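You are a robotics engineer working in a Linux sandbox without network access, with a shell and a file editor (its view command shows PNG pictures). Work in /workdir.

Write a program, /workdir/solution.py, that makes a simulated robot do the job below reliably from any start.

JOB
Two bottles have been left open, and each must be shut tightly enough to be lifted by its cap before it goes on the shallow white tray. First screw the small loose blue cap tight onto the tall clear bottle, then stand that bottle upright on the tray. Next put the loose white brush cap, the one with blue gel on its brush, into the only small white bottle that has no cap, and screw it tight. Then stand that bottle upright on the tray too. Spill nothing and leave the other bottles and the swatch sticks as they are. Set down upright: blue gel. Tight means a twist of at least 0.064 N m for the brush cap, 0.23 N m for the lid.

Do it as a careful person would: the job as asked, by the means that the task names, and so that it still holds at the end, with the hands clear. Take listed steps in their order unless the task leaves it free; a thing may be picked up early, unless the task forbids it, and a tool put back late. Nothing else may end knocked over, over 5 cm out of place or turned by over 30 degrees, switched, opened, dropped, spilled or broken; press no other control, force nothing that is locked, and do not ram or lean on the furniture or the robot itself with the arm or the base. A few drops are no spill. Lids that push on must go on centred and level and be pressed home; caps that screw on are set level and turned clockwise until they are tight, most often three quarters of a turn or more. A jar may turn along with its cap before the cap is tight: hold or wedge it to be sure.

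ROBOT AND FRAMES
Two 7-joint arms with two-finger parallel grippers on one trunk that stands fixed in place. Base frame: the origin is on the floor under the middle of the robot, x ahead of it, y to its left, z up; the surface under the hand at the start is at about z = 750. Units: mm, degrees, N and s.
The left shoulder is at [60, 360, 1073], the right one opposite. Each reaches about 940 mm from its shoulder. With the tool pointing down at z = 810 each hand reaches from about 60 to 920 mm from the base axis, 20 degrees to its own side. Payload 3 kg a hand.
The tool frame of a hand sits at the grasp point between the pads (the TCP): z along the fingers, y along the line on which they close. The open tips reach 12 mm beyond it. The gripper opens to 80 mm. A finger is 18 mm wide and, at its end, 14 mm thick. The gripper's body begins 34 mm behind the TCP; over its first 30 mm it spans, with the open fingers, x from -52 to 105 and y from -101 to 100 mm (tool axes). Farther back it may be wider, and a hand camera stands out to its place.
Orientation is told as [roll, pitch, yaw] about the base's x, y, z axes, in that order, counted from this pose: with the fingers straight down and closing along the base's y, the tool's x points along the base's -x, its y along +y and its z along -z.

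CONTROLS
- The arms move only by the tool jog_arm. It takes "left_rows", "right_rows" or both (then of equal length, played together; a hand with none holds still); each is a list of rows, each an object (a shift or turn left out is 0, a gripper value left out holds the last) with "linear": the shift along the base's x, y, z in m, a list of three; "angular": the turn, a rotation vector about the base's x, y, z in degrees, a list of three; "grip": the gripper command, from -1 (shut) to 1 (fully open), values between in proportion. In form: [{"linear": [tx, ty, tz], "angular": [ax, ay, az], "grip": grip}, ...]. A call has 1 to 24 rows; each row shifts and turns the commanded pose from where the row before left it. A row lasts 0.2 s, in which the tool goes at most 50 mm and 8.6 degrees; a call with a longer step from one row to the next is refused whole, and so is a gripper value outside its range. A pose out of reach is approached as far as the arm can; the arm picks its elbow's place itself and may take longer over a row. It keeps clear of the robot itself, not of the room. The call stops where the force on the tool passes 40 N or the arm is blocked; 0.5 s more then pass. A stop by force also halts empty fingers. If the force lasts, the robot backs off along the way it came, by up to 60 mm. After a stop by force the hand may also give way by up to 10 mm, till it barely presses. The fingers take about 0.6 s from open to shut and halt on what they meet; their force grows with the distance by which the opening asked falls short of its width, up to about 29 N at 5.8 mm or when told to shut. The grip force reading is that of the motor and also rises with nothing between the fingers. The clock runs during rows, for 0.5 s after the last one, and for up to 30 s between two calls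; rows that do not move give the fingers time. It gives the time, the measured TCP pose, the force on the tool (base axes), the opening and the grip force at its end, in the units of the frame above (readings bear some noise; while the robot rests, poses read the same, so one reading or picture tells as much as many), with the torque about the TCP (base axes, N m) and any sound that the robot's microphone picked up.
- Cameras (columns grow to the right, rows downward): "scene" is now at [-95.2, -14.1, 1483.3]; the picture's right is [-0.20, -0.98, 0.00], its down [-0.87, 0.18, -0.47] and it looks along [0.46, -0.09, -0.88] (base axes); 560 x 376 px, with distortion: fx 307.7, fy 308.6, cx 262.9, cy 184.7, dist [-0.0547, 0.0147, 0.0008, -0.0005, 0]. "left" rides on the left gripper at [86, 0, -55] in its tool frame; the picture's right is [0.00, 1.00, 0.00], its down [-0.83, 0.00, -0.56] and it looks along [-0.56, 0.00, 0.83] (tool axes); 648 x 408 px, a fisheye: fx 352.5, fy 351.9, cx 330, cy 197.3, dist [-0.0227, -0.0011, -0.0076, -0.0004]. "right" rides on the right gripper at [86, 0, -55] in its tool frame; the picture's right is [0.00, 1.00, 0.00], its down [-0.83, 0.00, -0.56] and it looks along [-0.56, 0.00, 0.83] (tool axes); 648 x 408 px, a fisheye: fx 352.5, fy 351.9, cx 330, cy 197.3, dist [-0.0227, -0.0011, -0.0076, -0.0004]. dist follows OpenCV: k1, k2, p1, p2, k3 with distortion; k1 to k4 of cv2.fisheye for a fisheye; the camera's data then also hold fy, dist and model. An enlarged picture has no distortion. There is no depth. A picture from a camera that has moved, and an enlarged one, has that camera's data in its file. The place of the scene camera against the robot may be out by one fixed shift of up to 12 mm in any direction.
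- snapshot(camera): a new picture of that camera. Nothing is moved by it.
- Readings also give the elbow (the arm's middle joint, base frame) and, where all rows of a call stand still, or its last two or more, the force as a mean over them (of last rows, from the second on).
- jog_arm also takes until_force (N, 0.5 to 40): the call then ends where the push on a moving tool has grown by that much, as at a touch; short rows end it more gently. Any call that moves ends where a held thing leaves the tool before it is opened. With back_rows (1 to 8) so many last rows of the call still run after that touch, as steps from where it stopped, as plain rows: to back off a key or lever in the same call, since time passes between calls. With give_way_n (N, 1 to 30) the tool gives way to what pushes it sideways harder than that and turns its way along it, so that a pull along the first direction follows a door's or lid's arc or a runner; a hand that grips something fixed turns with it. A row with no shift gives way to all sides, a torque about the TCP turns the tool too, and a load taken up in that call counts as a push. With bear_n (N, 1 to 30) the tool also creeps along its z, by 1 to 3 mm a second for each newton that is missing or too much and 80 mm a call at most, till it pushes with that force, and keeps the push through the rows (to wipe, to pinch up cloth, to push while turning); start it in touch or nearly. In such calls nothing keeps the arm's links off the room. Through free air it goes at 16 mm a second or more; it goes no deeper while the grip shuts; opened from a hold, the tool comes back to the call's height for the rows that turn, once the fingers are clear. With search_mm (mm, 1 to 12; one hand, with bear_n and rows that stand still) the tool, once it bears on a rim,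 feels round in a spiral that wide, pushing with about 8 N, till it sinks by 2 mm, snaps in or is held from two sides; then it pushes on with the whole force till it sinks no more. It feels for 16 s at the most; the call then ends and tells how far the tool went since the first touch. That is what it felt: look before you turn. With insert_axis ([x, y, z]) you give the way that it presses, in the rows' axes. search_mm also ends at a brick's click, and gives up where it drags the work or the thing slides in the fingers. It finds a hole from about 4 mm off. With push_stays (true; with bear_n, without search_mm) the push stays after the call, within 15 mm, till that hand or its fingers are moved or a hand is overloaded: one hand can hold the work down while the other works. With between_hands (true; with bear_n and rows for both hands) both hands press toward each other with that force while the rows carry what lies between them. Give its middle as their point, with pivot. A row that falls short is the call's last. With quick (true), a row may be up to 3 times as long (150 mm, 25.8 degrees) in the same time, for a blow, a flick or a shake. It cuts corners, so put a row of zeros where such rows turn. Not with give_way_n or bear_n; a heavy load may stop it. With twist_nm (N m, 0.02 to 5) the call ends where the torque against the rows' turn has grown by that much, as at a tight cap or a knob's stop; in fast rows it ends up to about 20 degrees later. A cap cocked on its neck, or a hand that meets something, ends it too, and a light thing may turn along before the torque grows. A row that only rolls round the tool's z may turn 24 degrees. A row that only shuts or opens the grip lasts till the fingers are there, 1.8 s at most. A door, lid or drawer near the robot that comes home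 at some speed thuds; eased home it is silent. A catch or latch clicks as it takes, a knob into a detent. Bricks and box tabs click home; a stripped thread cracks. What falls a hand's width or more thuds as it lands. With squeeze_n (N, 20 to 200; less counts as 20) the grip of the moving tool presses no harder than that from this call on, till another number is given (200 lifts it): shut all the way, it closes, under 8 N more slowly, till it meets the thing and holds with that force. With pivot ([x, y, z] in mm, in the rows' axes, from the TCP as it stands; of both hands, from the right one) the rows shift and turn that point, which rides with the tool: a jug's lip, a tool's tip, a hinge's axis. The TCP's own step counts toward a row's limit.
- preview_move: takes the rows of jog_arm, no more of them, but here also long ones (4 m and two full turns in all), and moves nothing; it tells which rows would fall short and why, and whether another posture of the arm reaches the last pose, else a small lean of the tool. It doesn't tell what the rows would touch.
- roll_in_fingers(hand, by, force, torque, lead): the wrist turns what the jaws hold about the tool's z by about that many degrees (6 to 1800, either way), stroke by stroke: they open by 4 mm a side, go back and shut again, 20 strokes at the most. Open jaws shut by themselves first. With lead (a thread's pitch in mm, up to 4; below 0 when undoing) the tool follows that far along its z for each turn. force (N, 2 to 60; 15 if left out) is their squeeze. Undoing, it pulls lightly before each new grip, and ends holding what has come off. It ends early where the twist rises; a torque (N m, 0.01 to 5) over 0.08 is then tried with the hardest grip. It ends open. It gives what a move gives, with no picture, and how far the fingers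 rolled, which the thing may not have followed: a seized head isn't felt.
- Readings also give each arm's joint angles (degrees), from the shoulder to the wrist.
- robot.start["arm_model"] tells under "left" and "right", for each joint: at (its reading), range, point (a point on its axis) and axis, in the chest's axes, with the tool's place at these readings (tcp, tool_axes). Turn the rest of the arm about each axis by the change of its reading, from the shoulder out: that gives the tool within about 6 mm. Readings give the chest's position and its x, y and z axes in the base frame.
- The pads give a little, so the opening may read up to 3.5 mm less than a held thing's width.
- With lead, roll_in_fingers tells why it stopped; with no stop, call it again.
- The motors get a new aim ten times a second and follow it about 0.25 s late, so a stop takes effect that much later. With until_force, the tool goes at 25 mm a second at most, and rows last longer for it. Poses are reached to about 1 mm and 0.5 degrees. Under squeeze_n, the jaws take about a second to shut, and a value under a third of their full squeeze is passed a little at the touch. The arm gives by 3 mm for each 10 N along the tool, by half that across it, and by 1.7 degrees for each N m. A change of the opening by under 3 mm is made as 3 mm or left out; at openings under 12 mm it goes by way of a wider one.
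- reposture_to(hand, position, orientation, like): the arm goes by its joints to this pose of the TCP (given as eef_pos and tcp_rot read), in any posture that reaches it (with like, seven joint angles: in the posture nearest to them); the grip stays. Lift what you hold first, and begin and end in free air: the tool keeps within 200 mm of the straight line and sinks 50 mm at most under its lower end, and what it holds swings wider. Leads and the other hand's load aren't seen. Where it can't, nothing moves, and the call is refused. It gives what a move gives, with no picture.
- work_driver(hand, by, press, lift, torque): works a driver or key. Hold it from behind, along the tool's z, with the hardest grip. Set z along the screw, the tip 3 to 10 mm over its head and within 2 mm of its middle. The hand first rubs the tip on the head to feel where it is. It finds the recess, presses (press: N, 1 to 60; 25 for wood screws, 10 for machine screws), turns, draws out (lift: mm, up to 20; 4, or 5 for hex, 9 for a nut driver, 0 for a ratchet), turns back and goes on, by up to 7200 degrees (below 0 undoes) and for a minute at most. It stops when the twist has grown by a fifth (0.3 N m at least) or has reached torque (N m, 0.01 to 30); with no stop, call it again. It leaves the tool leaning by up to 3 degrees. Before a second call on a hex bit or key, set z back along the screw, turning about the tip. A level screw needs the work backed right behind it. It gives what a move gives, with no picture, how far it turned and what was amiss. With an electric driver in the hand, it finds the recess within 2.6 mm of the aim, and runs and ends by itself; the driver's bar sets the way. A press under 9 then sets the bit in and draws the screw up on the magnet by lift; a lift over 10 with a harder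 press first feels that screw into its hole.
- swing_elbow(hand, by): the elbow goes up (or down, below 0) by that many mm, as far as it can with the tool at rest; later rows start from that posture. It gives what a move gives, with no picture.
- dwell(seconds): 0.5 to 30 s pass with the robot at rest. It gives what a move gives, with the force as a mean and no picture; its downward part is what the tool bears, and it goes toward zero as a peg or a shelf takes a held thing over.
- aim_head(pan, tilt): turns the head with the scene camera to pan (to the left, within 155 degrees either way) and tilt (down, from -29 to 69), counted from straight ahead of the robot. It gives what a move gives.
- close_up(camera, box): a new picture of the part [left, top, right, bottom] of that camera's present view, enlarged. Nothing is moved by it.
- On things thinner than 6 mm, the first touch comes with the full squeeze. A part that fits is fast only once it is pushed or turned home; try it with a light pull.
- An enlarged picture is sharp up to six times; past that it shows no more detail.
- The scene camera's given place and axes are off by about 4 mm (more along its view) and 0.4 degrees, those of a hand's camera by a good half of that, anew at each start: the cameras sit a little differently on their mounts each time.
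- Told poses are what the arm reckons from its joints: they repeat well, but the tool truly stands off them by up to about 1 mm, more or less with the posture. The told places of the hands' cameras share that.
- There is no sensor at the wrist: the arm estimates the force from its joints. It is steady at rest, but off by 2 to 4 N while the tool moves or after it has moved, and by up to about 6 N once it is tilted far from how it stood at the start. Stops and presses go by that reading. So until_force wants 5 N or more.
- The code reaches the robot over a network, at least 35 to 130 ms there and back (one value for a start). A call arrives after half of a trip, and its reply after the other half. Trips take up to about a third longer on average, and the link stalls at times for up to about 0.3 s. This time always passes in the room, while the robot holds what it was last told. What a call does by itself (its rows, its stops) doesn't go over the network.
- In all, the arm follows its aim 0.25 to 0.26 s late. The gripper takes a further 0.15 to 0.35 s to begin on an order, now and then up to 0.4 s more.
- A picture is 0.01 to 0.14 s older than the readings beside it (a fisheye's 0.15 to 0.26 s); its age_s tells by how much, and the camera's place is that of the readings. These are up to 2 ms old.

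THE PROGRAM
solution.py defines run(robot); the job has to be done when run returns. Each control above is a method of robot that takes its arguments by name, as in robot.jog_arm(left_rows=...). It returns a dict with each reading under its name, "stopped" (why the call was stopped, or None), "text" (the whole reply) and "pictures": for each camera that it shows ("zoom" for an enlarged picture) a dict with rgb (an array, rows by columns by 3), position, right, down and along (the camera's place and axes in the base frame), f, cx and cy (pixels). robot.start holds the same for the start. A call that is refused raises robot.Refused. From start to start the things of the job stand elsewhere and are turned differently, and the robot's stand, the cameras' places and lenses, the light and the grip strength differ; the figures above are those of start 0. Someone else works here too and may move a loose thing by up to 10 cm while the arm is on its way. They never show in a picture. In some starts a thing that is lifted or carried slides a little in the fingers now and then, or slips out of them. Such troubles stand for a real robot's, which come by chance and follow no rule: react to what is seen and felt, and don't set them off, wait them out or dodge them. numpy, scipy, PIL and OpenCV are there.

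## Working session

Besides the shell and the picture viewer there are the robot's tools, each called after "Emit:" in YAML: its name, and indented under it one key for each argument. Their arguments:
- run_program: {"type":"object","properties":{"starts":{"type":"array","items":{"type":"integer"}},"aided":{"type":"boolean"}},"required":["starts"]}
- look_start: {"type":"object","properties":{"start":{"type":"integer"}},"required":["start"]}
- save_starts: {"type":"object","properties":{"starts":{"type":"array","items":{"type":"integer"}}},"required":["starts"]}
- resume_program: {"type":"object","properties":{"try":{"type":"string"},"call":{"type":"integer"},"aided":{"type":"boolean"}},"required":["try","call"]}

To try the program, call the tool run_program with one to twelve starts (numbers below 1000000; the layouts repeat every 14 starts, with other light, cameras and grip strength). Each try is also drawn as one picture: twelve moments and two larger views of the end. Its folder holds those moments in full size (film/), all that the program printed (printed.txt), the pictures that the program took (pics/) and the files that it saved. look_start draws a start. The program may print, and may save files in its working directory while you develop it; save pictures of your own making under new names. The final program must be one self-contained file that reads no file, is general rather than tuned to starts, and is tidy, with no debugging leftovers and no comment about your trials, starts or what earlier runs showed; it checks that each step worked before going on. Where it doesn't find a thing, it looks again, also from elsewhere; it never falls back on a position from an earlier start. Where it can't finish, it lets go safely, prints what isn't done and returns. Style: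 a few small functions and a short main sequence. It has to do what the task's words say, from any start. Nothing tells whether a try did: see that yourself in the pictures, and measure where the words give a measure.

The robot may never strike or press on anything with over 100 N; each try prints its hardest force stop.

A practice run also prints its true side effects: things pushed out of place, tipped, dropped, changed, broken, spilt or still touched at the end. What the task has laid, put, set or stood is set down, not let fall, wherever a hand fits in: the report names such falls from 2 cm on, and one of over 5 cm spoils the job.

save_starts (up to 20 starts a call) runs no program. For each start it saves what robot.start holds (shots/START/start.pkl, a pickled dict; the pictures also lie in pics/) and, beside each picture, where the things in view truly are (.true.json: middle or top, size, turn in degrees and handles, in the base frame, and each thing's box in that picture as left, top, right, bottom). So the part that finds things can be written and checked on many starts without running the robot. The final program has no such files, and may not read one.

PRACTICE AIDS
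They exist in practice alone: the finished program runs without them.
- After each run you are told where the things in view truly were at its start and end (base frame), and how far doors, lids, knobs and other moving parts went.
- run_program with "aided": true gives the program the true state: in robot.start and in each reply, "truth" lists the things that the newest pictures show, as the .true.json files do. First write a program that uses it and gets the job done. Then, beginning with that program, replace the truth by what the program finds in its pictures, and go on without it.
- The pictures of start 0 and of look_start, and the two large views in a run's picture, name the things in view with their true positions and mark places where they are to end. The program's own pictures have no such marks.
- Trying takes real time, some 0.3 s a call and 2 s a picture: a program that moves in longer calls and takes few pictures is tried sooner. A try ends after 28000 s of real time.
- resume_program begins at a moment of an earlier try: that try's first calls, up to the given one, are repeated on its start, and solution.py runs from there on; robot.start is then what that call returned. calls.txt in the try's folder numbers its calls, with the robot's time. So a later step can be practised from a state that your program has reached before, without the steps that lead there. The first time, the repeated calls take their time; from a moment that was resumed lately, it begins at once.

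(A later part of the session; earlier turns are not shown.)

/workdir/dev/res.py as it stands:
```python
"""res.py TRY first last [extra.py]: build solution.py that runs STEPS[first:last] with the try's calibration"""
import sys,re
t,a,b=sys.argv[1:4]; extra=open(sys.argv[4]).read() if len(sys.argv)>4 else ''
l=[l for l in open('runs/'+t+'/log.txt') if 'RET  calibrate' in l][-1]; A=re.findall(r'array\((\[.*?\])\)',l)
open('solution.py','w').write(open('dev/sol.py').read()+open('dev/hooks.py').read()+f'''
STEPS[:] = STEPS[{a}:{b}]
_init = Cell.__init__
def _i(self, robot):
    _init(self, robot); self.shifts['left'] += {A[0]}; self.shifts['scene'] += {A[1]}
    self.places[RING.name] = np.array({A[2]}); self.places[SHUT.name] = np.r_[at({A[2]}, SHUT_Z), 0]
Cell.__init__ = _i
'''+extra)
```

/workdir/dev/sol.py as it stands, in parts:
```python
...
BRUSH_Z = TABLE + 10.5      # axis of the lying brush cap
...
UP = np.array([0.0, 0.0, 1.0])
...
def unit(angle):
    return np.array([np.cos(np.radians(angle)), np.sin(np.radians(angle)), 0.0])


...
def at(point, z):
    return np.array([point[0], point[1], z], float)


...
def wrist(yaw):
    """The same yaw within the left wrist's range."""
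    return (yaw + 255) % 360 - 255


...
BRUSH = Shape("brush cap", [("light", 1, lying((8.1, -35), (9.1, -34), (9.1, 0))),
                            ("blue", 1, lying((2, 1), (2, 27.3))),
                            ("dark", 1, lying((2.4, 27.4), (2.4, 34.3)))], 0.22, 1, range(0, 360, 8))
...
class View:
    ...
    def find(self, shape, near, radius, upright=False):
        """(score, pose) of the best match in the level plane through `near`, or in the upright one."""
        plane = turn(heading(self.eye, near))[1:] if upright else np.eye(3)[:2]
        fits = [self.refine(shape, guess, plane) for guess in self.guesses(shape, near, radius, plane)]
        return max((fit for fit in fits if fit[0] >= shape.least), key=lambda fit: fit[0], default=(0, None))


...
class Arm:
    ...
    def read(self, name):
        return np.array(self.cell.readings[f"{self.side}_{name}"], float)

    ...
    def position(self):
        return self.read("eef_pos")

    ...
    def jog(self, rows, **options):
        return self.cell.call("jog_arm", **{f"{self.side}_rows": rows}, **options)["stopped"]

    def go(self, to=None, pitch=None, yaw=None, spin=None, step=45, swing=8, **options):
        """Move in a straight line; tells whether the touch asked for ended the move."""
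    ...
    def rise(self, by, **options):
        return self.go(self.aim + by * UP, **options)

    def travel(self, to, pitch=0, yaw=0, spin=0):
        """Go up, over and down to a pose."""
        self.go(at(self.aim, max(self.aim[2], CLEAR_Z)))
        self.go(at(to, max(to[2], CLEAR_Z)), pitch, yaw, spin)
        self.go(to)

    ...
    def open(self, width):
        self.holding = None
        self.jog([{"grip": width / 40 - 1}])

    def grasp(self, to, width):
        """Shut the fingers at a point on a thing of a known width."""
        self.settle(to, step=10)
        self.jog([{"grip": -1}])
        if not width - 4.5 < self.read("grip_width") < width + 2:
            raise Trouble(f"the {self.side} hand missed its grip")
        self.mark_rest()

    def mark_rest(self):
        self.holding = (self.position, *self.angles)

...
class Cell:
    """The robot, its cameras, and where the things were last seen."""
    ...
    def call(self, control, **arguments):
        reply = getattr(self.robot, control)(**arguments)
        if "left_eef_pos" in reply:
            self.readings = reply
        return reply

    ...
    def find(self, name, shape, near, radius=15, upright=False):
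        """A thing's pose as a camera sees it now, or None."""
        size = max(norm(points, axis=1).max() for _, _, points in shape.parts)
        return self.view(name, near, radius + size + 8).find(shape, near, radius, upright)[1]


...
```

Emit:
resume_program:
  try: "030_start119"
  call: 426
  aided: true

```text
start 119: the program ran to its end; ended at 539 s after 20 calls; force stops 0; side effects: cleanser bottle/cap was dropped, not set down; picture: runs/031_start119/film.png
truly, at the start (base frame, mm): cleanser refill bottle middle [272.0, 0.0, 824.0], turned 96.0 degrees; white swatch tray middle [336.0, -210.0, 756.0], turned -163.0 degrees; blue gel bottle middle [604.0, 211.0, 777.0], turned -4.0 degrees; remover dispenser lid middle [642.0, -175.0, 850.0], turned to 0.0 degrees (shut 0.0, open 125.0); cleanser dispenser lid middle [632.0, -75.0, 850.0], turned to 0.0 degrees (shut 0.0, open 125.0); remover dispenser middle [645.0, -175.0, 800.0], turned -90.0 degrees; cleanser dispenser middle [635.0, -75.0, 800.0], turned -90.0 degrees; glass brush dish middle [555.0, -215.0, 768.0], turned -90.0 degrees; mixer cup middle [785.0, -110.0, 816.0], slid to -0.0 (shut 0.0, open 4.0); drill switch middle [485.0, -259.0, 773.0], slid to 0.0 (shut 0.0, open 7.0); buffing block middle [545.0, -310.0, 762.0], turned -86.0 degrees; mixer switch middle [743.0, -110.0, 785.0], turned to -12.0 degrees (shut -12.0, open 12.0); nail art brush middle [597.0, -303.0, 754.0], turned -87.0 degrees; nail drill middle [485.0, -270.0, 760.0], turned -90.0 degrees; tips drawer middle [886.0, -301.0, 878.0], slid to 0.0 (shut 0.0, open 115.0); lint-free wipe middle [489.0, -141.0, 750.0], its own corners [[461.0, -106.0, 750.0], [455.0, -168.0, 751.0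], [517.0, -176.0, 750.0], [523.0, -114.0, 751.0]], 100% lying open
truly, at the end (base frame, mm): cleanser refill bottle middle [282.0, -5.0, 824.0], turned 99.0 degrees; white swatch tray middle [336.0, -210.0, 756.0], turned -163.0 degrees; blue gel bottle middle [604.0, 211.0, 777.0], turned -4.0 degrees; lid middle [282.0, -5.0, 894.0], turned 12.0 degrees; lint-free wipe middle [489.0, -141.0, 750.0], its own corners [[461.0, -106.0, 750.0], [455.0, -168.0, 751.0], [517.0, -176.0, 750.0], [523.0, -114.0, 751.0]], 100% lying open; lint-free wipe middle [506.0, -66.0, 750.0], its own corners [[472.0, -37.0, 750.0], [478.0, -99.0, 750.0], [540.0, -95.0, 750.0], [534.0, -33.0, 750.0]], 100% lying open; purple swatch stick middle [526.0, 15.0, 753.0], turned -178.0 degrees; orange swatch stick middle [532.0, 47.0, 753.0], turned 178.0 degrees; pink swatch stick middle [528.0, 78.0, 753.0], turned -179.0 degrees; drill switch middle [485.0, -259.0, 773.0], slid to 0.0 (shut 0.0, open 7.0); nail drill middle [485.0, -270.0, 760.0], turned -90.0 degrees; glass brush dish middle [555.0, -215.0, 768.0], turned -90.0 degrees; cleanser dispenser lid middle [632.0, -75.0, 850.0], turned to 0.0 degrees (shut 0.0, open 125.0); yellow swatch stick middle [545.0, 426.0, 753.0], turned 179.0 degrees; green swatch stick middle [531.0, 187.0, 753.0], turned -177.0 degrees; cleanser dispenser middle [635.0, -75.0, 800.0], turned -90.0 degrees
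truly, parts that move: remover dispenser lid turns from 0 (shut) to 125 (open) degrees: 0 at the start, 0 to 0 on the way, 0 at the end; cleanser dispenser lid turns from 0 (shut) to 125 (open) degrees: 0 at the start, 0 to 0 on the way, 0 at the end; mixer cup slides from 0 (shut) to 4 (open) mm: -0 at the start, -0 to -0 on the way, -0 at the end; drill switch slides from 0 (shut) to 7 (open) mm: 0 at the start, 0 to 0 on the way, 0 at the end; mixer switch turns from -12 (shut) to 12 (open) degrees: -12 at the start, -12 to -12 on the way, -12 at the end; tips drawer slides from 0 (shut) to 115 (open) mm: 0 at the start, 0 to 0 on the way, 0 at the end; drill bit turns from 0 (shut) to 360 (open) degrees: -0 at the start, -0 to -0 on the way, -0 at the end; ninety-nine second button slides from 0 (shut) to 2 (open) mm: -0 at the start, -0 to -0 on the way, -0 at the end
start [273.4  -2.7 821.1] 54.0 [3.1 0.1 1.8] [('clean', [273.0, -1.0, 824.0], 96.0, 0), ('lid', [273.0, -2.0, 894.0], 8.0, 0)]
left open [272.9  -2.  820.9] 54.0 [2.  1.3 1.1] [('clean', [273.0, -1.0, 824.0], 96.0, 0), ('lid', [273.0, -1.0, 894.0], 9.0, 0)]
left parked [273.   -2.  820.9] 54.0 [2.1 1.3 1.2] [('clean', [273.0, -1.0, 824.0], 96.0, 0), ('lid', [273.0, -1.0, 894.0], 9.0, 0)]
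right open [273.2  -2.  821. ] 74.0 [3.1 1.4 1. ] [('clean', [283.0, -3.0, 824.0], 104.0, 0), ('lid', [283.0, -3.0, 894.0], 17.0, 0)]
back [276.1 -22.  821. ] 74.0 [2.6 2.8 1.4] [('clean', [282.0, -5.0, 824.0], 99.0, 0), ('lid', [282.0, -5.0, 894.0], 12.0, 0)]
back [279.1 -42.  820.9] 74.0 [0.9 1.8 1. ] [('clean', [282.0, -5.0, 824.0], 99.0, 0), ('lid', [282.0, -5.0, 894.0], 12.0, 0)]
back [282.2 -61.9 821. ] 74.0 [ 2.1  3.  -0.1] [('clean', [282.0, -5.0, 824.0], 99.0, 0), ('lid', [282.0, -5.0, 894.0], 12.0, 0)]
```

```bash
cd /workdir; cat > dev/x_drop3.py <<'E'

def run(robot):
    cell = Cell(robot); left = cell.left; left.angles = np.array([40, left.read('tcp_rot')[2], 0]); yaw0 = left.angles[1]
    home = at((340, 330), left.position[2] - 1); left.mark_rest()
    for k in range(14):
        n = 3 + k % 7
        left.rise(30); left.go(at(home, left.aim[2]), yaw=yaw0, step=25); left.rise(-28)
        left.holding = None; ax = list(unit(yaw0 + 90) * -8)
        way = [{'linear': [0, 0, 0.019]}] * 7 + [{'angular': ax}] * 8
        left.jog([dict(way[i], grip=-1 if i < n - 1 else 0.5) for i in range(n + 2)])
        left.aim, left.aim_turn = left.position, left.rotation; left.angles[0] = left.read('tcp_rot')[1]
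        left.travel(at(home, 1000), 20, 0); time.sleep(3)
        t = [t for t in cell.call('snapshot', camera='left')['truth'] if t['name'] == 'brush cap' and t['centre'][2] < 790]
        print(k, n, [(np.round(x['centre'] - home - (13, 13, 0)), x['yaw'] + 47, x['tilt']) for x in t])
        b = cell.find('left', BRUSH, at(t[0]['centre'], BRUSH_Z - 1), 20); print('   seen', b)
        g = b[:3] - 18 * unit(b[3]) + 8 * UP
        left.open(32); left.travel(g + 30 * UP, 40, wrist(b[3] - 180)); left.grasp(g, 18.5)
E
python3 dev/res.py 021_start119 5 6 dev/x_drop3.py
```

```text
(no output)
```

Emit:
resume_program:
  try: "021_start119"
  call: 252
  aided: true

```text
start 119: the program crashed; ended at 306 s after 9 calls; force stops 0; side effects: none; picture: runs/032_start119/film.png
truly, at the start (base frame, mm): cleanser refill bottle middle [272.0, 0.0, 824.0], turned 96.0 degrees; white swatch tray middle [336.0, -210.0, 756.0], turned -163.0 degrees; blue gel bottle middle [604.0, 211.0, 777.0], turned -4.0 degrees; remover dispenser lid middle [642.0, -175.0, 850.0], turned to 0.0 degrees (shut 0.0, open 125.0); cleanser dispenser lid middle [632.0, -75.0, 850.0], turned to 0.0 degrees (shut 0.0, open 125.0); remover dispenser middle [645.0, -175.0, 800.0], turned -90.0 degrees; cleanser dispenser middle [635.0, -75.0, 800.0], turned -90.0 degrees; glass brush dish middle [555.0, -215.0, 768.0], turned -90.0 degrees; mixer cup middle [785.0, -110.0, 816.0], slid to -0.0 (shut 0.0, open 4.0); drill switch middle [485.0, -259.0, 773.0], slid to 0.0 (shut 0.0, open 7.0); buffing block middle [545.0, -310.0, 762.0], turned -86.0 degrees; mixer switch middle [743.0, -110.0, 785.0], turned to -12.0 degrees (shut -12.0, open 12.0); nail art brush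 middle [597.0, -303.0, 754.0], turned -87.0 degrees; nail drill middle [485.0, -270.0, 760.0], turned -90.0 degrees; tips drawer middle [886.0, -301.0, 878.0], slid to 0.0 (shut 0.0, open 115.0); lint-free wipe middle [489.0, -141.0, 750.0], its own corners [[461.0, -106.0, 750.0], [455.0, -168.0, 751.0], [517.0, -176.0, 750.0], [523.0, -114.0, 751.0]], 100% lying open
truly, at the end (base frame, mm): cleanser refill bottle middle [293.0, -224.0, 828.0], turned 95.0 degrees; white swatch tray middle [336.0, -210.0, 756.0], turned -163.0 degrees; blue gel bottle middle [604.0, 211.0, 777.0], turned -4.0 degrees; brush cap middle [381.0, 315.0, 759.0], turned 114.0 degrees; yellow swatch stick middle [545.0, 426.0, 753.0], turned 179.0 degrees; green swatch stick middle [531.0, 187.0, 753.0], turned -177.0 degrees; blue swatch stick middle [586.0, 292.0, 753.0], turned -119.0 degrees; flowered work mat middle [608.0, 220.0, 751.0], turned -90.0 degrees; dusting brush middle [530.0, -450.0, 787.0], turned -90.0 degrees; pink swatch stick middle [528.0, 78.0, 753.0], turned -179.0 degrees; brush cap middle [675.0, 276.0, 793.0], turned -102.0 degrees; brush cap middle [631.0, 154.0, 793.0], turned -117.0 degrees; emery board middle [465.0, -455.0, 752.0], turned -89.0 degrees; pink gel bottle middle [675.0, 276.0, 777.0], turned -102.0 degrees; green gel bottle middle [631.0, 154.0, 777.0], turned -117.0 degrees; orange swatch stick middle [532.0, 47.0, 753.0], turned 178.0 degrees
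truly, parts that move: remover dispenser lid turns from 0 (shut) to 125 (open) degrees: 0 at the start, 0 to 0 on the way, 0 at the end; cleanser dispenser lid turns from 0 (shut) to 125 (open) degrees: 0 at the start, 0 to 0 on the way, 0 at the end; mixer cup slides from 0 (shut) to 4 (open) mm: -0 at the start, -0 to -0 on the way, -0 at the end; drill switch slides from 0 (shut) to 7 (open) mm: 0 at the start, 0 to 0 on the way, 0 at the end; mixer switch turns from -12 (shut) to 12 (open) degrees: -12 at the start, -12 to -12 on the way, -12 at the end; tips drawer slides from 0 (shut) to 115 (open) mm: 0 at the start, 0 to 0 on the way, 0 at the end; ninety-nine second button slides from 0 (shut) to 2 (open) mm: -0 at the start, -0 to -0 on the way, -0 at the end; sixty second button slides from 0 (shut) to 2 (open) mm: -0 at the start, -0 to -0 on the way, -0 at the end
Traceback (most recent call last):
  File "solution.py", line 842, in run
    left.travel(at(home, 1000), 20, 0); time.sleep(3)
    ~~~~~~~~~~~^^^^^^^^^^^^^^^^^^^^^^^
  File "solution.py", line 247, in travel
    self.go(at(self.aim, max(self.aim[2], CLEAR_Z)))
    ~~~~~~~^^^^^^^^^^^^^^^^^^^^^^^^^^^^^^^^^^^^^^^^^
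  File "solution.py", line 239, in go
    raise Trouble(f"the {self.side} arm does not reach {to.round()}")
<run_path>.Trouble: the left arm does not reach [340. 330. 980.]
```

```bash
cd /workdir; sed -i 's/at((340, 330)/at((470, 300)/' dev/x_drop3.py; python3 dev/res.py 021_start121 5 6 dev/x_drop3.py; grep "GRIP pick_brush" runs/021_start121/log.txt
```

```text
255 305.8 GRIP pick_brush [613.3 164.1 767.5] 17.4 34.9
```

Emit:
resume_program:
  try: "021_start121"
  call: 255
  aided: true

```text
start 121: the program ran to its end; ended at 715 s after 249 calls; force stops 0; side effects: gel blue/cap is still touched; gel blue/cap was dropped, not set down; picture: runs/033_start121/film.png
truly, at the start (base frame, mm): cleanser refill bottle middle [383.0, -39.0, 824.0], turned 39.0 degrees; white swatch tray middle [387.0, -210.0, 756.0], turned 100.0 degrees; blue gel bottle middle [704.0, 161.0, 777.0], turned -4.0 degrees; brush cap middle [775.0, 226.0, 793.0], turned -102.0 degrees; blue swatch stick middle [686.0, 242.0, 753.0], turned -119.0 degrees; brush cap middle [828.0, 290.0, 793.0], turned -100.0 degrees; brush cap middle [815.0, 355.0, 793.0], turned -102.0 degrees; yellow swatch stick middle [645.0, 376.0, 753.0], turned 179.0 degrees; brush cap middle [731.0, 104.0, 793.0], turned -117.0 degrees; brush cap middle [628.0, 176.0, 760.0], turned -47.0 degrees; ninety-nine second button middle [725.0, 509.0, 843.0], slid to -0.0 (shut 0.0, open 2.0); pink gel bottle middle [775.0, 226.0, 777.0], turned -102.0 degrees; light bar middle [965.0, 291.0, 1077.0], turned to 0.0 degrees (shut 0.0, open 40.0); flowered work mat middle [708.0, 170.0, 751.0], turned -90.0 degrees; green swatch stick middle [631.0, 137.0, 753.0], turned -177.0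 degrees; remover dispenser lid middle [742.0, -225.0, 850.0], turned to 0.0 degrees (shut 0.0, open 125.0)
truly, at the end (base frame, mm): cleanser refill bottle middle [395.0, -257.0, 828.0], turned 36.0 degrees; white swatch tray middle [387.0, -210.0, 756.0], turned 100.0 degrees; blue gel bottle middle [704.0, 161.0, 777.0], turned -4.0 degrees; brush cap middle [513.0, 314.0, 759.0], turned 129.0 degrees; yellow swatch stick middle [645.0, 376.0, 753.0], turned 179.0 degrees; blue swatch stick middle [686.0, 242.0, 753.0], turned -119.0 degrees; green swatch stick middle [631.0, 138.0, 753.0], turned -177.0 degrees; flowered work mat middle [708.0, 170.0, 751.0], turned -90.0 degrees; pink gel bottle middle [775.0, 226.0, 777.0], turned -102.0 degrees; brush cap middle [775.0, 226.0, 793.0], turned -102.0 degrees; pink swatch stick middle [628.0, 28.0, 753.0], turned -179.0 degrees; green gel bottle middle [731.0, 104.0, 777.0], turned -117.0 degrees; brush cap middle [731.0, 104.0, 793.0], turned -117.0 degrees; orange gel bottle middle [815.0, 355.0, 777.0], turned -102.0 degrees; brush cap middle [815.0, 355.0, 793.0], turned -102.0 degrees; purple gel bottle middle [828.0, 290.0, 777.0], turned -100.0 degrees
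truly, parts that move: ninety-nine second button slides from 0 (shut) to 2 (open) mm: -0 at the start, -0 to -0 on the way, -0 at the end; light bar turns from 0 (shut) to 40 (open) degrees: 0 at the start, 0 to 0 on the way, 0 at the end; remover dispenser lid turns from 0 (shut) to 125 (open) degrees: 0 at the start, 0 to 0 on the way, 0 at the end; cleanser dispenser lid turns from 0 (shut) to 125 (open) degrees: 0 at the start, 0 to 0 on the way, 0 at the end; drill switch slides from 0 (shut) to 7 (open) mm: 0 at the start, 0 to 0 on the way, 0 at the end; sixty second button slides from 0 (shut) to 2 (open) mm: -0 at the start, -0 to -0 on the way, -0 at the end; thirty second button slides from 0 (shut) to 2 (open) mm: -0 at the start, -0 to -0 on the way, -0 at the end; drill bit turns from 0 (shut) to 360 (open) degrees: -0 at the start, -0 to -0 on the way, -0 at the end
0 3 [(array([ 2.,  2., -8.]), 0.0, 91)]
   seen [484.2 313.9 759.5  42.6]
1 4 [(array([-173.,  -60.,   -8.]), 199.0, 91)]
   seen [308.5 251.8 759.5 242.4]
2 5 [(array([-1., -1., -8.]), 0.0, 91)]
   seen [481.8 311.8 759.5  44.1]
3 6 [(array([ -72., -122.,   -8.]), 11.0, 91)]
   seen [409.8 190.3 759.5 230.4]
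4 7 [(array([-3., 51., -8.]), 14.0, 91)]
   seen [478.6 363.2 759.5  56.4]
5 8 [(array([29., 30., -8.]), -8.0, 91)]
   seen [511.5 342.3 759.5  35.2]
6 9 [(array([-11.,  72.,  -8.]), -10.0, 91)]
   seen [471.8 384.8 759.5  37.7]
7 3 [(array([ 7., -1., -8.]), -4.0, 91)]
   seen [489.1 310.7 759.5  39.8]
8 4 [(array([-87.,  12.,  -8.]), 70.0, 91)]
   seen [394.9 324.8 759.5 113.3]
9 5 [(array([-29.,  41.,  -8.]), 1.0, 91)]
   seen [453.2 352.7 759.5  43.9]
10 6 [(array([10., 12., -8.]), 4.0, 91)]
   seen [492.7 324.6 759.5  46.1]
11 7 [(array([ 45., -10.,  -8.]), -20.0, 91)]
   seen [527.3 302.2 759.5  19.7]
12 8 [(array([35., 18., -8.]), 174.0, 91)]
   seen [517.1 330.4 759.5  39.4]
13 9 [(array([29.,  2., -8.]), 177.0, 91)]
   seen [511.7 314.2 759.5  39.7]
```

```bash
cd /workdir; ls; ls runs | tail -5; wc -l dev/sol.py; sed -n 1,400p dev/sol.py
```

```text
dev
pics
runs
shots
solution.py
start0
v
029_start119
030_start119
031_start119
032_start119
033_start121
764 dev/sol.py
"""Screw the caps onto the clear bottle and the gel bottle and stand both on the tray.

Things are found by matching their outlines in the pictures. The left hand does
the work; the right one holds the clear bottle and lends its camera.
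Lengths are in mm, angles in degrees; a pose is [x, y, z, yaw] in the base frame.
"""
import time
from collections import namedtuple
from itertools import islice

import cv2
import numpy as np
from numpy.linalg import norm
from scipy.optimize import minimize
from scipy.spatial.transform import Rotation

TABLE = 750
LID_Z = TABLE + 8           # middle of the loose lid
RING_Z = TABLE + 131        # blue ring on the clear bottle's neck
SHUT_Z = TABLE + 144        # middle of the lid once it is screwed on
BRUSH_Z = TABLE + 10.5      # axis of the lying brush cap
NECK_Z = TABLE + 47.5       # middle of the gel bottle's black neck
DISC_Z = TABLE + 78         # top of the brush cap once it is screwed on
RIM_Z = TABLE + 12          # rim of the tray
CLEAR_Z = TABLE + 230       # a hand at this height passes over everything
HOME = {"left": (430, 500, 1080), "right": (450, -560, 1080)}
AREAS = [(400, 150), (650, 200), (400, -200), (580, -50)]
UP = np.array([0.0, 0.0, 1.0])
TOOL_DOWN = np.diag([-1.0, 1.0, -1.0])


class Trouble(Exception):
    """A step did not work."""


# ---------------------------------------------------------------- geometry

def unit(angle):
    return np.array([np.cos(np.radians(angle)), np.sin(np.radians(angle)), 0.0])


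def turn(angle):
    """Matrix that turns row vectors about the vertical."""
    return np.array([unit(angle), unit(angle + 90), UP])


def at(point, z):
    return np.array([point[0], point[1], z], float)


def apart(a, b):
    return np.hypot(a[0] - b[0], a[1] - b[1])


def heading(a, b):
    return np.degrees(np.arctan2(b[1] - a[1], b[0] - a[0]))


def wrist(yaw):
    """The same yaw within the left wrist's range."""
    return (yaw + 255) % 360 - 255


def inside(tray, point):
    """How far a point lies inside the tray's rim."""
    return min((95, 75) - abs(turn(tray[3]) @ (point[:3] - tray[:3]))[:2])


def lathe(*circles):
    """Points of an upright round body, given as (radius, height) pairs."""
    return np.array([r * unit(a) + z * UP for r, z in circles for a in range(0, 360, 10)])


def lying(*circles):
    return lathe(*circles)[:, [2, 0, 1]]


# A part is (cue, sign, points): a convex body that shows more (+1) or less (-1) of
# the cue than what is around it. grain is the size of the search grid's cells.
Shape = namedtuple("Shape", "name parts least grain yaws", defaults=(1, (0,)))
LID = Shape("blue lid", [("blue", 1, lathe((13.9, -8), (13.9, 7), (12.9, 8)))], 0.42, 1.5)
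HOLLOW = Shape("lid's hollow", [("light", -1, lathe((11.7, 8)))], 0.35)
SHUT = Shape("shut clear bottle", [("blue", 1, lathe((13.6, -13.8), (13.9, 7), (12.9, 8)))], 0.42, 1.5)
RING = Shape("open clear bottle", [("blue", 1, lathe((13.5, -0.8), (13.9, 0), (13.5, 0.8))),
                                   ("blue", -1, lathe((10, 0)))], 0.26)
NECK = Shape("open gel bottle", [("dark", 1, lathe((6.7, -6), (6.7, 2.5), (6.1, 5.5)))], 0.45)
DISC = Shape("shut gel bottle", [("blue", 1, lathe((6.3, 0)))], 0.52)
BRUSH = Shape("brush cap", [("light", 1, lying((8.1, -35), (9.1, -34), (9.1, 0))),
                            ("blue", 1, lying((2, 1), (2, 27.3))),
                            ("dark", 1, lying((2.4, 27.4), (2.4, 34.3)))], 0.22, 1, range(0, 360, 8))
TIP = Shape("brush tip", [("blue", 1, lathe((2.1, 7), (2.1, 22))),
                          ("dark", 1, lathe((2, 0), (2, 7)))], 0.22, 0.6)
STEM = Shape("brush stem", [("blue", 1, lathe((1.9, -1), (1.9, 9)))], 0.2, 0.6)
TRAY = Shape("tray", [("pale", 1, np.vstack([lathe((12, 0)) + (x, y, 0) for x in (-83.5, 83.5)
                                             for y in (-63.5, 63.5)]))], 0.52, 3, range(0, 180, 3))


# ---------------------------------------------------------------- seeing

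def project(camera, points):
    """Pixels at which a camera sees points."""
    axes = np.array([camera["right"], camera["down"], camera["along"]])
    x, y, z = np.moveaxis((points - np.asarray(camera["position"])) @ axes.T, -1, 0)
    r, k = np.hypot(x, y) + 1e-9, camera.get("dist", ())
    t, k = (np.arctan2(r, z), k) if camera.get("model") == "fisheye" else (r / np.maximum(z, 1), k[:2])
    t = t * (1 + sum(c * t ** (2 * i + 2) for i, c in enumerate(k))) / r
    return np.float32(np.stack([camera["f"] * t * x + camera["cx"],
                                camera.get("fy", camera["f"]) * t * y + camera["cy"]], -1))


class View:
    """A picture, split into cues that depend little on brightness and colour cast."""

    def __init__(self, picture, shift):
        self.eye = np.asarray(picture["position"]) + shift
        self.camera = dict(picture, position=self.eye)
        log = np.log(cv2.GaussianBlur(np.float32(picture["rgb"]), (0, 0), 0.7) + 10)
        tint = log - log.mean(2, keepdims=True)
        r, g, b = np.moveaxis(tint - np.median(tint, axis=(0, 1)), -1, 0)
        low, high = log.min(2), log.max(2)
        patch = cv2.getStructuringElement(cv2.MORPH_ELLIPSE, (21, 21))
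        self.cues = {"blue": np.clip(np.minimum(b - r, 4 * np.minimum(g - r, b - g)) / 0.35 - 0.3, 0, 1),
                     "dark": np.clip((np.median(high) - high) / 0.7 - 0.4, 0, 1),
                     "light": 2 * low,
                     "pale": cv2.morphologyEx(3 * low, cv2.MORPH_CLOSE, patch)}

    def sample(self, cue, pixels):
        return cv2.remap(self.cues[cue], np.float32(pixels), None, cv2.INTER_LINEAR, borderValue=np.nan)

    def contrasts(self, shape, pose, band):
        """For each part, how much its cue drops across its outline within a band."""
        reach = max(band * shape.grain * self.camera["f"] / norm(pose[:3] - self.eye), 2.5)
        steps = np.linspace(-1, 1, 16)
        weights = -np.sin(3 * steps) / 5
        result = []
        for cue, sign, points in shape.parts:
            hull = cv2.convexHull(project(self.camera, points @ turn(pose[3]) + pose[:3]))[:, 0]
            hull = np.vstack([hull, hull[:1]])
            way = np.r_[0, np.cumsum(norm(np.diff(hull, axis=0), axis=1))]
            marks = np.linspace(0, way[-1], 120, endpoint=False)
            line = np.stack([np.interp(marks, way, h) for h in hull.T], -1)
            out = (np.roll(line, -1, 0) - np.roll(line, 1, 0))[:, ::-1] * (1, -1)
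            out *= reach / (norm(out, axis=1, keepdims=True) + 1e-9)
            across = self.sample(cue, line[:, None] + steps[:, None] * out[:, None])
            result.append(np.nan_to_num(np.tanh(sign * across @ weights)).mean())
        return np.array(result)

    def guesses(self, shape, near, radius, plane):
        """The few poses on a grid in a plane at which the shape's edges match best."""
        flat = np.linalg.inv(np.vstack([plane, near[:3] - self.eye]))[:, :2] / shape.grain
        size = int(max(norm(points @ flat, axis=1).max() for _, _, points in shape.parts)) + 6
        half = radius + size * shape.grain
        cells = np.dstack(np.meshgrid(*[np.arange(-half, half, shape.grain)] * 2))
        grid = cells @ plane + near[:3]
        pixels = project(self.camera, grid)
        match = np.zeros((len(shape.yaws), *cells.shape[:2]), np.float32)
        for cue, sign, points in shape.parts:
            edges = np.nan_to_num(np.gradient(cv2.GaussianBlur(self.sample(cue, pixels), (0, 0), 1.2)))
            edges *= sign / (np.hypot(*edges) + 0.1)
            for i, yaw in enumerate(shape.yaws):
                corners = cv2.convexHull(np.int32(np.round(points @ turn(yaw) @ flat + size)))
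                mask = cv2.fillConvexPoly(np.zeros((2 * size + 1, 2 * size + 1), np.float32), corners, 1)
                slopes = np.gradient(mask)
                match[i] += sum(cv2.filter2D(e, -1, s) for e, s in zip(edges, slopes)) / np.hypot(*slopes).sum()
        best = match.max(0) * (norm(cells, axis=2) <= radius)
        peaks = zip(*np.nonzero((best == cv2.dilate(best, np.ones((size, size)))) & (best > 0.05)))
        return [np.r_[grid[v, u], shape.yaws[match[:, v, u].argmax()]]
                for v, u in sorted(peaks, key=lambda peak: -best[peak])[:6]]

    def refine(self, shape, pose, plane):
        """Shift and turn a guess till its outer outlines fit; gives (score, pose)."""
        outer = shape._replace(parts=[part for part in shape.parts if part[1] > 0])
        free = np.vstack([np.c_[plane, (0, 0)], (0, 0, 0, 1)])[:2 + (len(shape.yaws) > 1)]
        for band in (4, 1.3):
            simplex = np.eye(len(free) + 1, len(free), -1) * band * shape.grain / 2
            fit = minimize(lambda q: -np.mean(self.contrasts(outer, pose + q @ free, band)), simplex[0],
                           method="Nelder-Mead", options={"initial_simplex": simplex, "xatol": 0.03})
            pose = pose + fit.x @ free
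        return min(self.contrasts(shape, pose, 4) + self.contrasts(shape, pose, 1.3)) / 2, pose

    def find(self, shape, near, radius, upright=False):
        """(score, pose) of the best match in the level plane through `near`, or in the upright one."""
        plane = turn(heading(self.eye, near))[1:] if upright else np.eye(3)[:2]
        fits = [self.refine(shape, guess, plane) for guess in self.guesses(shape, near, radius, plane)]
        return max((fit for fit in fits if fit[0] >= shape.least), key=lambda fit: fit[0], default=(0, None))


# ---------------------------------------------------------------- the robot

class Arm:
    """One arm; it keeps count of the pose that it has been told to take."""

    def __init__(self, cell, side):
        self.cell, self.side, self.posture = cell, side, None
        self.holding = None     # while a thing is held: the hand's pose at which it last rested
        self.aim, self.aim_turn = self.position, self.rotation
        self.angles = np.r_[self.read("tcp_rot")[1:], 0]    # pitch, yaw, and spin about the fingers

    def read(self, name):
        return np.array(self.cell.readings[f"{self.side}_{name}"], float)

    @property
    def position(self):
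        return self.read("eef_pos")

    @property
    def rotation(self):
        return Rotation.from_euler("xyz", self.read("tcp_rot"), degrees=True)

    @property
    def axes(self):
        return self.rotation.as_matrix() @ TOOL_DOWN

    def jog(self, rows, **options):
        return self.cell.call("jog_arm", **{f"{self.side}_rows": rows}, **options)["stopped"]

    def go(self, to=None, pitch=None, yaw=None, spin=None, step=45, swing=8, **options):
        """Move in a straight line; tells whether the touch asked for ended the move."""
        to = self.aim if to is None else np.array(to[:3], float)
        goal = [old if new is None else new for old, new in zip(self.angles, (pitch, yaw, spin))]
        count = int(max(norm(to - self.aim) / step, norm(goal - self.angles) / swing)) + 1
        angles = np.linspace(self.angles, goal, count + 1)
        turns = [self.aim_turn, *Rotation.from_euler("zyz", angles[1:, [2, 0, 1]], degrees=True)]
        rows = [{"linear": list((to - self.aim) / count / 1000), "angular": list((b * a.inv()).as_rotvec(degrees=True))}
                for a, b in zip(turns, turns[1:])]
        stopped = None
        while rows and not stopped:
            stopped, rows = self.jog(rows[:24], **options), rows[24:]
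        misses = [np.degrees((t * self.rotation.inv()).magnitude()) for t in turns]
        self.aim = self.position if stopped or norm(self.position - to) > 2 else to
        self.angles = angles[np.argmin(misses) if misses[-1] > 4 else -1]
        self.aim_turn = self.rotation if misses[-1] > (4 if self.holding else 1) else turns[-1]
        if self.holding and self.read("grip_width") < 10:
            self.holding = None
            raise Trouble("a thing slipped out of the fingers")
        if stopped and (not options or "limit" in stopped):
            raise Trouble(f"the {self.side} arm was stopped: {stopped}")
        if not stopped and (norm(self.position - to) > 40 or misses[-1] > 10):
            raise Trouble(f"the {self.side} arm does not reach {to.round()}")
        return bool(stopped)

    def rise(self, by, **options):
        return self.go(self.aim + by * UP, **options)

    def travel(self, to, pitch=0, yaw=0, spin=0):
        """Go up, over and down to a pose."""
        self.go(at(self.aim, max(self.aim[2], CLEAR_Z)))
        self.go(at(to, max(to[2], CLEAR_Z)), pitch, yaw, spin)
        self.go(to)

    def settle(self, to, step=15):
        """Go to a point and nudge away what the joints' friction leaves."""
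        self.go(to, step=step)
        for _ in range(6):
            if norm(to - self.position) < 0.55:
                break
            self.go(self.aim + 0.7 * (to - self.position))

    def open(self, width):
        self.holding = None
        self.jog([{"grip": width / 40 - 1}])

    def grasp(self, to, width):
        """Shut the fingers at a point on a thing of a known width."""
        self.settle(to, step=10)
        self.jog([{"grip": -1}])
        if not width - 4.5 < self.read("grip_width") < width + 2:
            raise Trouble(f"the {self.side} hand missed its grip")
        self.mark_rest()

    def mark_rest(self):
        self.holding = (self.position, *self.angles)

    def put_back(self):
        """Set what is held back where it last rested, and let go of it."""
        if self.holding:
            point, *angles = self.holding
            if self.aim[2] > point[2] + 10:
                self.travel(point + 15 * UP, *angles)
            if self.aim[2] > point[2] + 2:
                self.go(at(self.aim, point[2]), step=3, until_force=6)
        self.open(min(self.read("grip_width") + 20, 80))

    def park(self):
        """Draw back from the work and go out of the scene camera's way, always in one posture."""
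        if self.aim[2] < CLEAR_Z:
            self.go(self.aim - self.axes[:, 2] * (110 if self.angles[0] > 60 else 40), step=20)
        self.travel(HOME[self.side])
        if self.posture is None:
            self.posture = self.read("joint angles")
        if max(abs(self.read("joint angles") - self.posture)) > 20:
            self.cell.call("reposture_to", hand=self.side, position=list(HOME[self.side]),
                           orientation=[0, 0, 0], like=list(self.posture))


class Cell:
    """The robot, its cameras, and where the things were last seen."""

    def __init__(self, robot):
        self.robot, self.readings, self.places = robot, robot.start, {}
        self.left, self.right = Arm(self, "left"), Arm(self, "right")
        self.shifts = {name: np.zeros(3) for name in ("left", "right", "scene")}
        self.call("aim_head", pan=0, tilt=55)
        self.mounts = {name: (self.call("snapshot", camera=name)["pictures"][name], *self.frame(name))
                       for name in self.shifts}

    def call(self, control, **arguments):
        reply = getattr(self.robot, control)(**arguments)
        if "left_eef_pos" in reply:
            self.readings = reply
        return reply

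    def frame(self, name):
        """Origin and axes of what a camera is mounted on."""
        arm = getattr(self, name, None)
        return (arm.position, arm.axes) if arm else (np.zeros(3), np.eye(3))

    def view(self, name, point, half):
        """A picture of the surroundings of a point, enlarged where they are small."""
        time.sleep(0.4)     # pictures lag behind the readings
        (origin, axes), (first, first_origin, first_axes) = self.frame(name), self.mounts[name]
        moved = axes @ first_axes.T
        camera = dict(first, position=origin + moved @ (first["position"] - first_origin),
                      **{axis: moved @ first[axis] for axis in ("right", "down", "along")})
        size = np.array(first["rgb"].shape[1::-1])
        reach = max(half * camera["f"] / norm(point[:3] - camera["position"]), 32)
        if reach > 0.4 * size[1]:
            picture = self.call("snapshot", camera=name)["pictures"][name]
        else:
            middle = np.clip(project(camera, point[:3]), reach, size - reach)
            box = [int(edge) for edge in (*(middle - reach), *(middle + reach))]
            picture = self.call("close_up", camera=name, box=box)["pictures"]["zoom"]
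        return View(picture, axes @ self.shifts[name])

    def find(self, name, shape, near, radius=15, upright=False):
        """A thing's pose as a camera sees it now, or None."""
        size = max(norm(points, axis=1).max() for _, _, points in shape.parts)
        return self.view(name, near, radius + size + 8).find(shape, near, radius, upright)[1]


# ---------------------------------------------------------------- finding things

def survey(cell, shape, z):
    """The scene camera's best match on the whole table, or None."""
    fits = [cell.view("scene", at(area, z), 210).find(shape, at(area, z), 300) for area in AREAS]
    return max(fits, key=lambda fit: fit[0])[1]


def likely_spots(cell, shape, z):
    if shape.name in cell.places:
        yield cell.places[shape.name]
    seen = None if shape is BRUSH else survey(cell, shape, z)
    if seen is not None:
        yield seen
    yield from AREAS


def locate(cell, shape, z):
    """Search from high up with the left hand's camera, spot by spot."""
    for spot in likely_spots(cell, shape, z):
        cell.left.travel(at(spot, max(CLEAR_Z, z + 140)), 20, 0)
        pose = cell.find("left", shape, at(spot, z), 200)
        pose = pose if pose is None else cell.find("left", shape, pose)
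        if pose is not None:
            cell.places[shape.name] = pose
            return pose
    raise Trouble(f"the {shape.name} is nowhere to be seen")


def hover(cell, shape, z, stance):
    """Bring the left hand to stance(pose) and give the thing's pose as seen from there."""
    pose = cell.places.get(shape.name)
    for _ in range(4):
        pose = locate(cell, shape, z) if pose is None else pose
        cell.left.travel(*stance(pose))
        seen = cell.find("left", shape, pose)
        if seen is not None and apart(seen, pose) < 8 and unit(seen[3]) @ unit(pose[3]) > 0.99:
            cell.places[shape.name] = seen
            return seen
        pose = seen
    raise Trouble(f"the {shape.name} is not where it seemed to be")


def sights(cell, shape, pose, stations):
    """Look at a thing from (yaw, setback) stations; yields (point, ray, tool axes) where it shows."""
    for yaw, setback in stations:
        cell.left.go(pose[:3] + 50 * UP + setback * unit(yaw))
        cell.left.go(yaw=yaw, swing=20)
        view = cell.view("left", pose, 35)
        seen = view.find(shape, pose, 15)[1]
        if seen is not None:
            yield seen[:3], seen[:3] - view.eye, cell.left.axes


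def pinpoint(cell, shape, z):
    """Hover over a cap and measure its place and height from two sides that are free of glare."""
    pose = cell.places[shape.name]
    for _ in range(3):
        if apart(cell.left.aim, pose) > 20:
            cell.left.travel(pose[:3] + 50 * UP, 0, -170)
```

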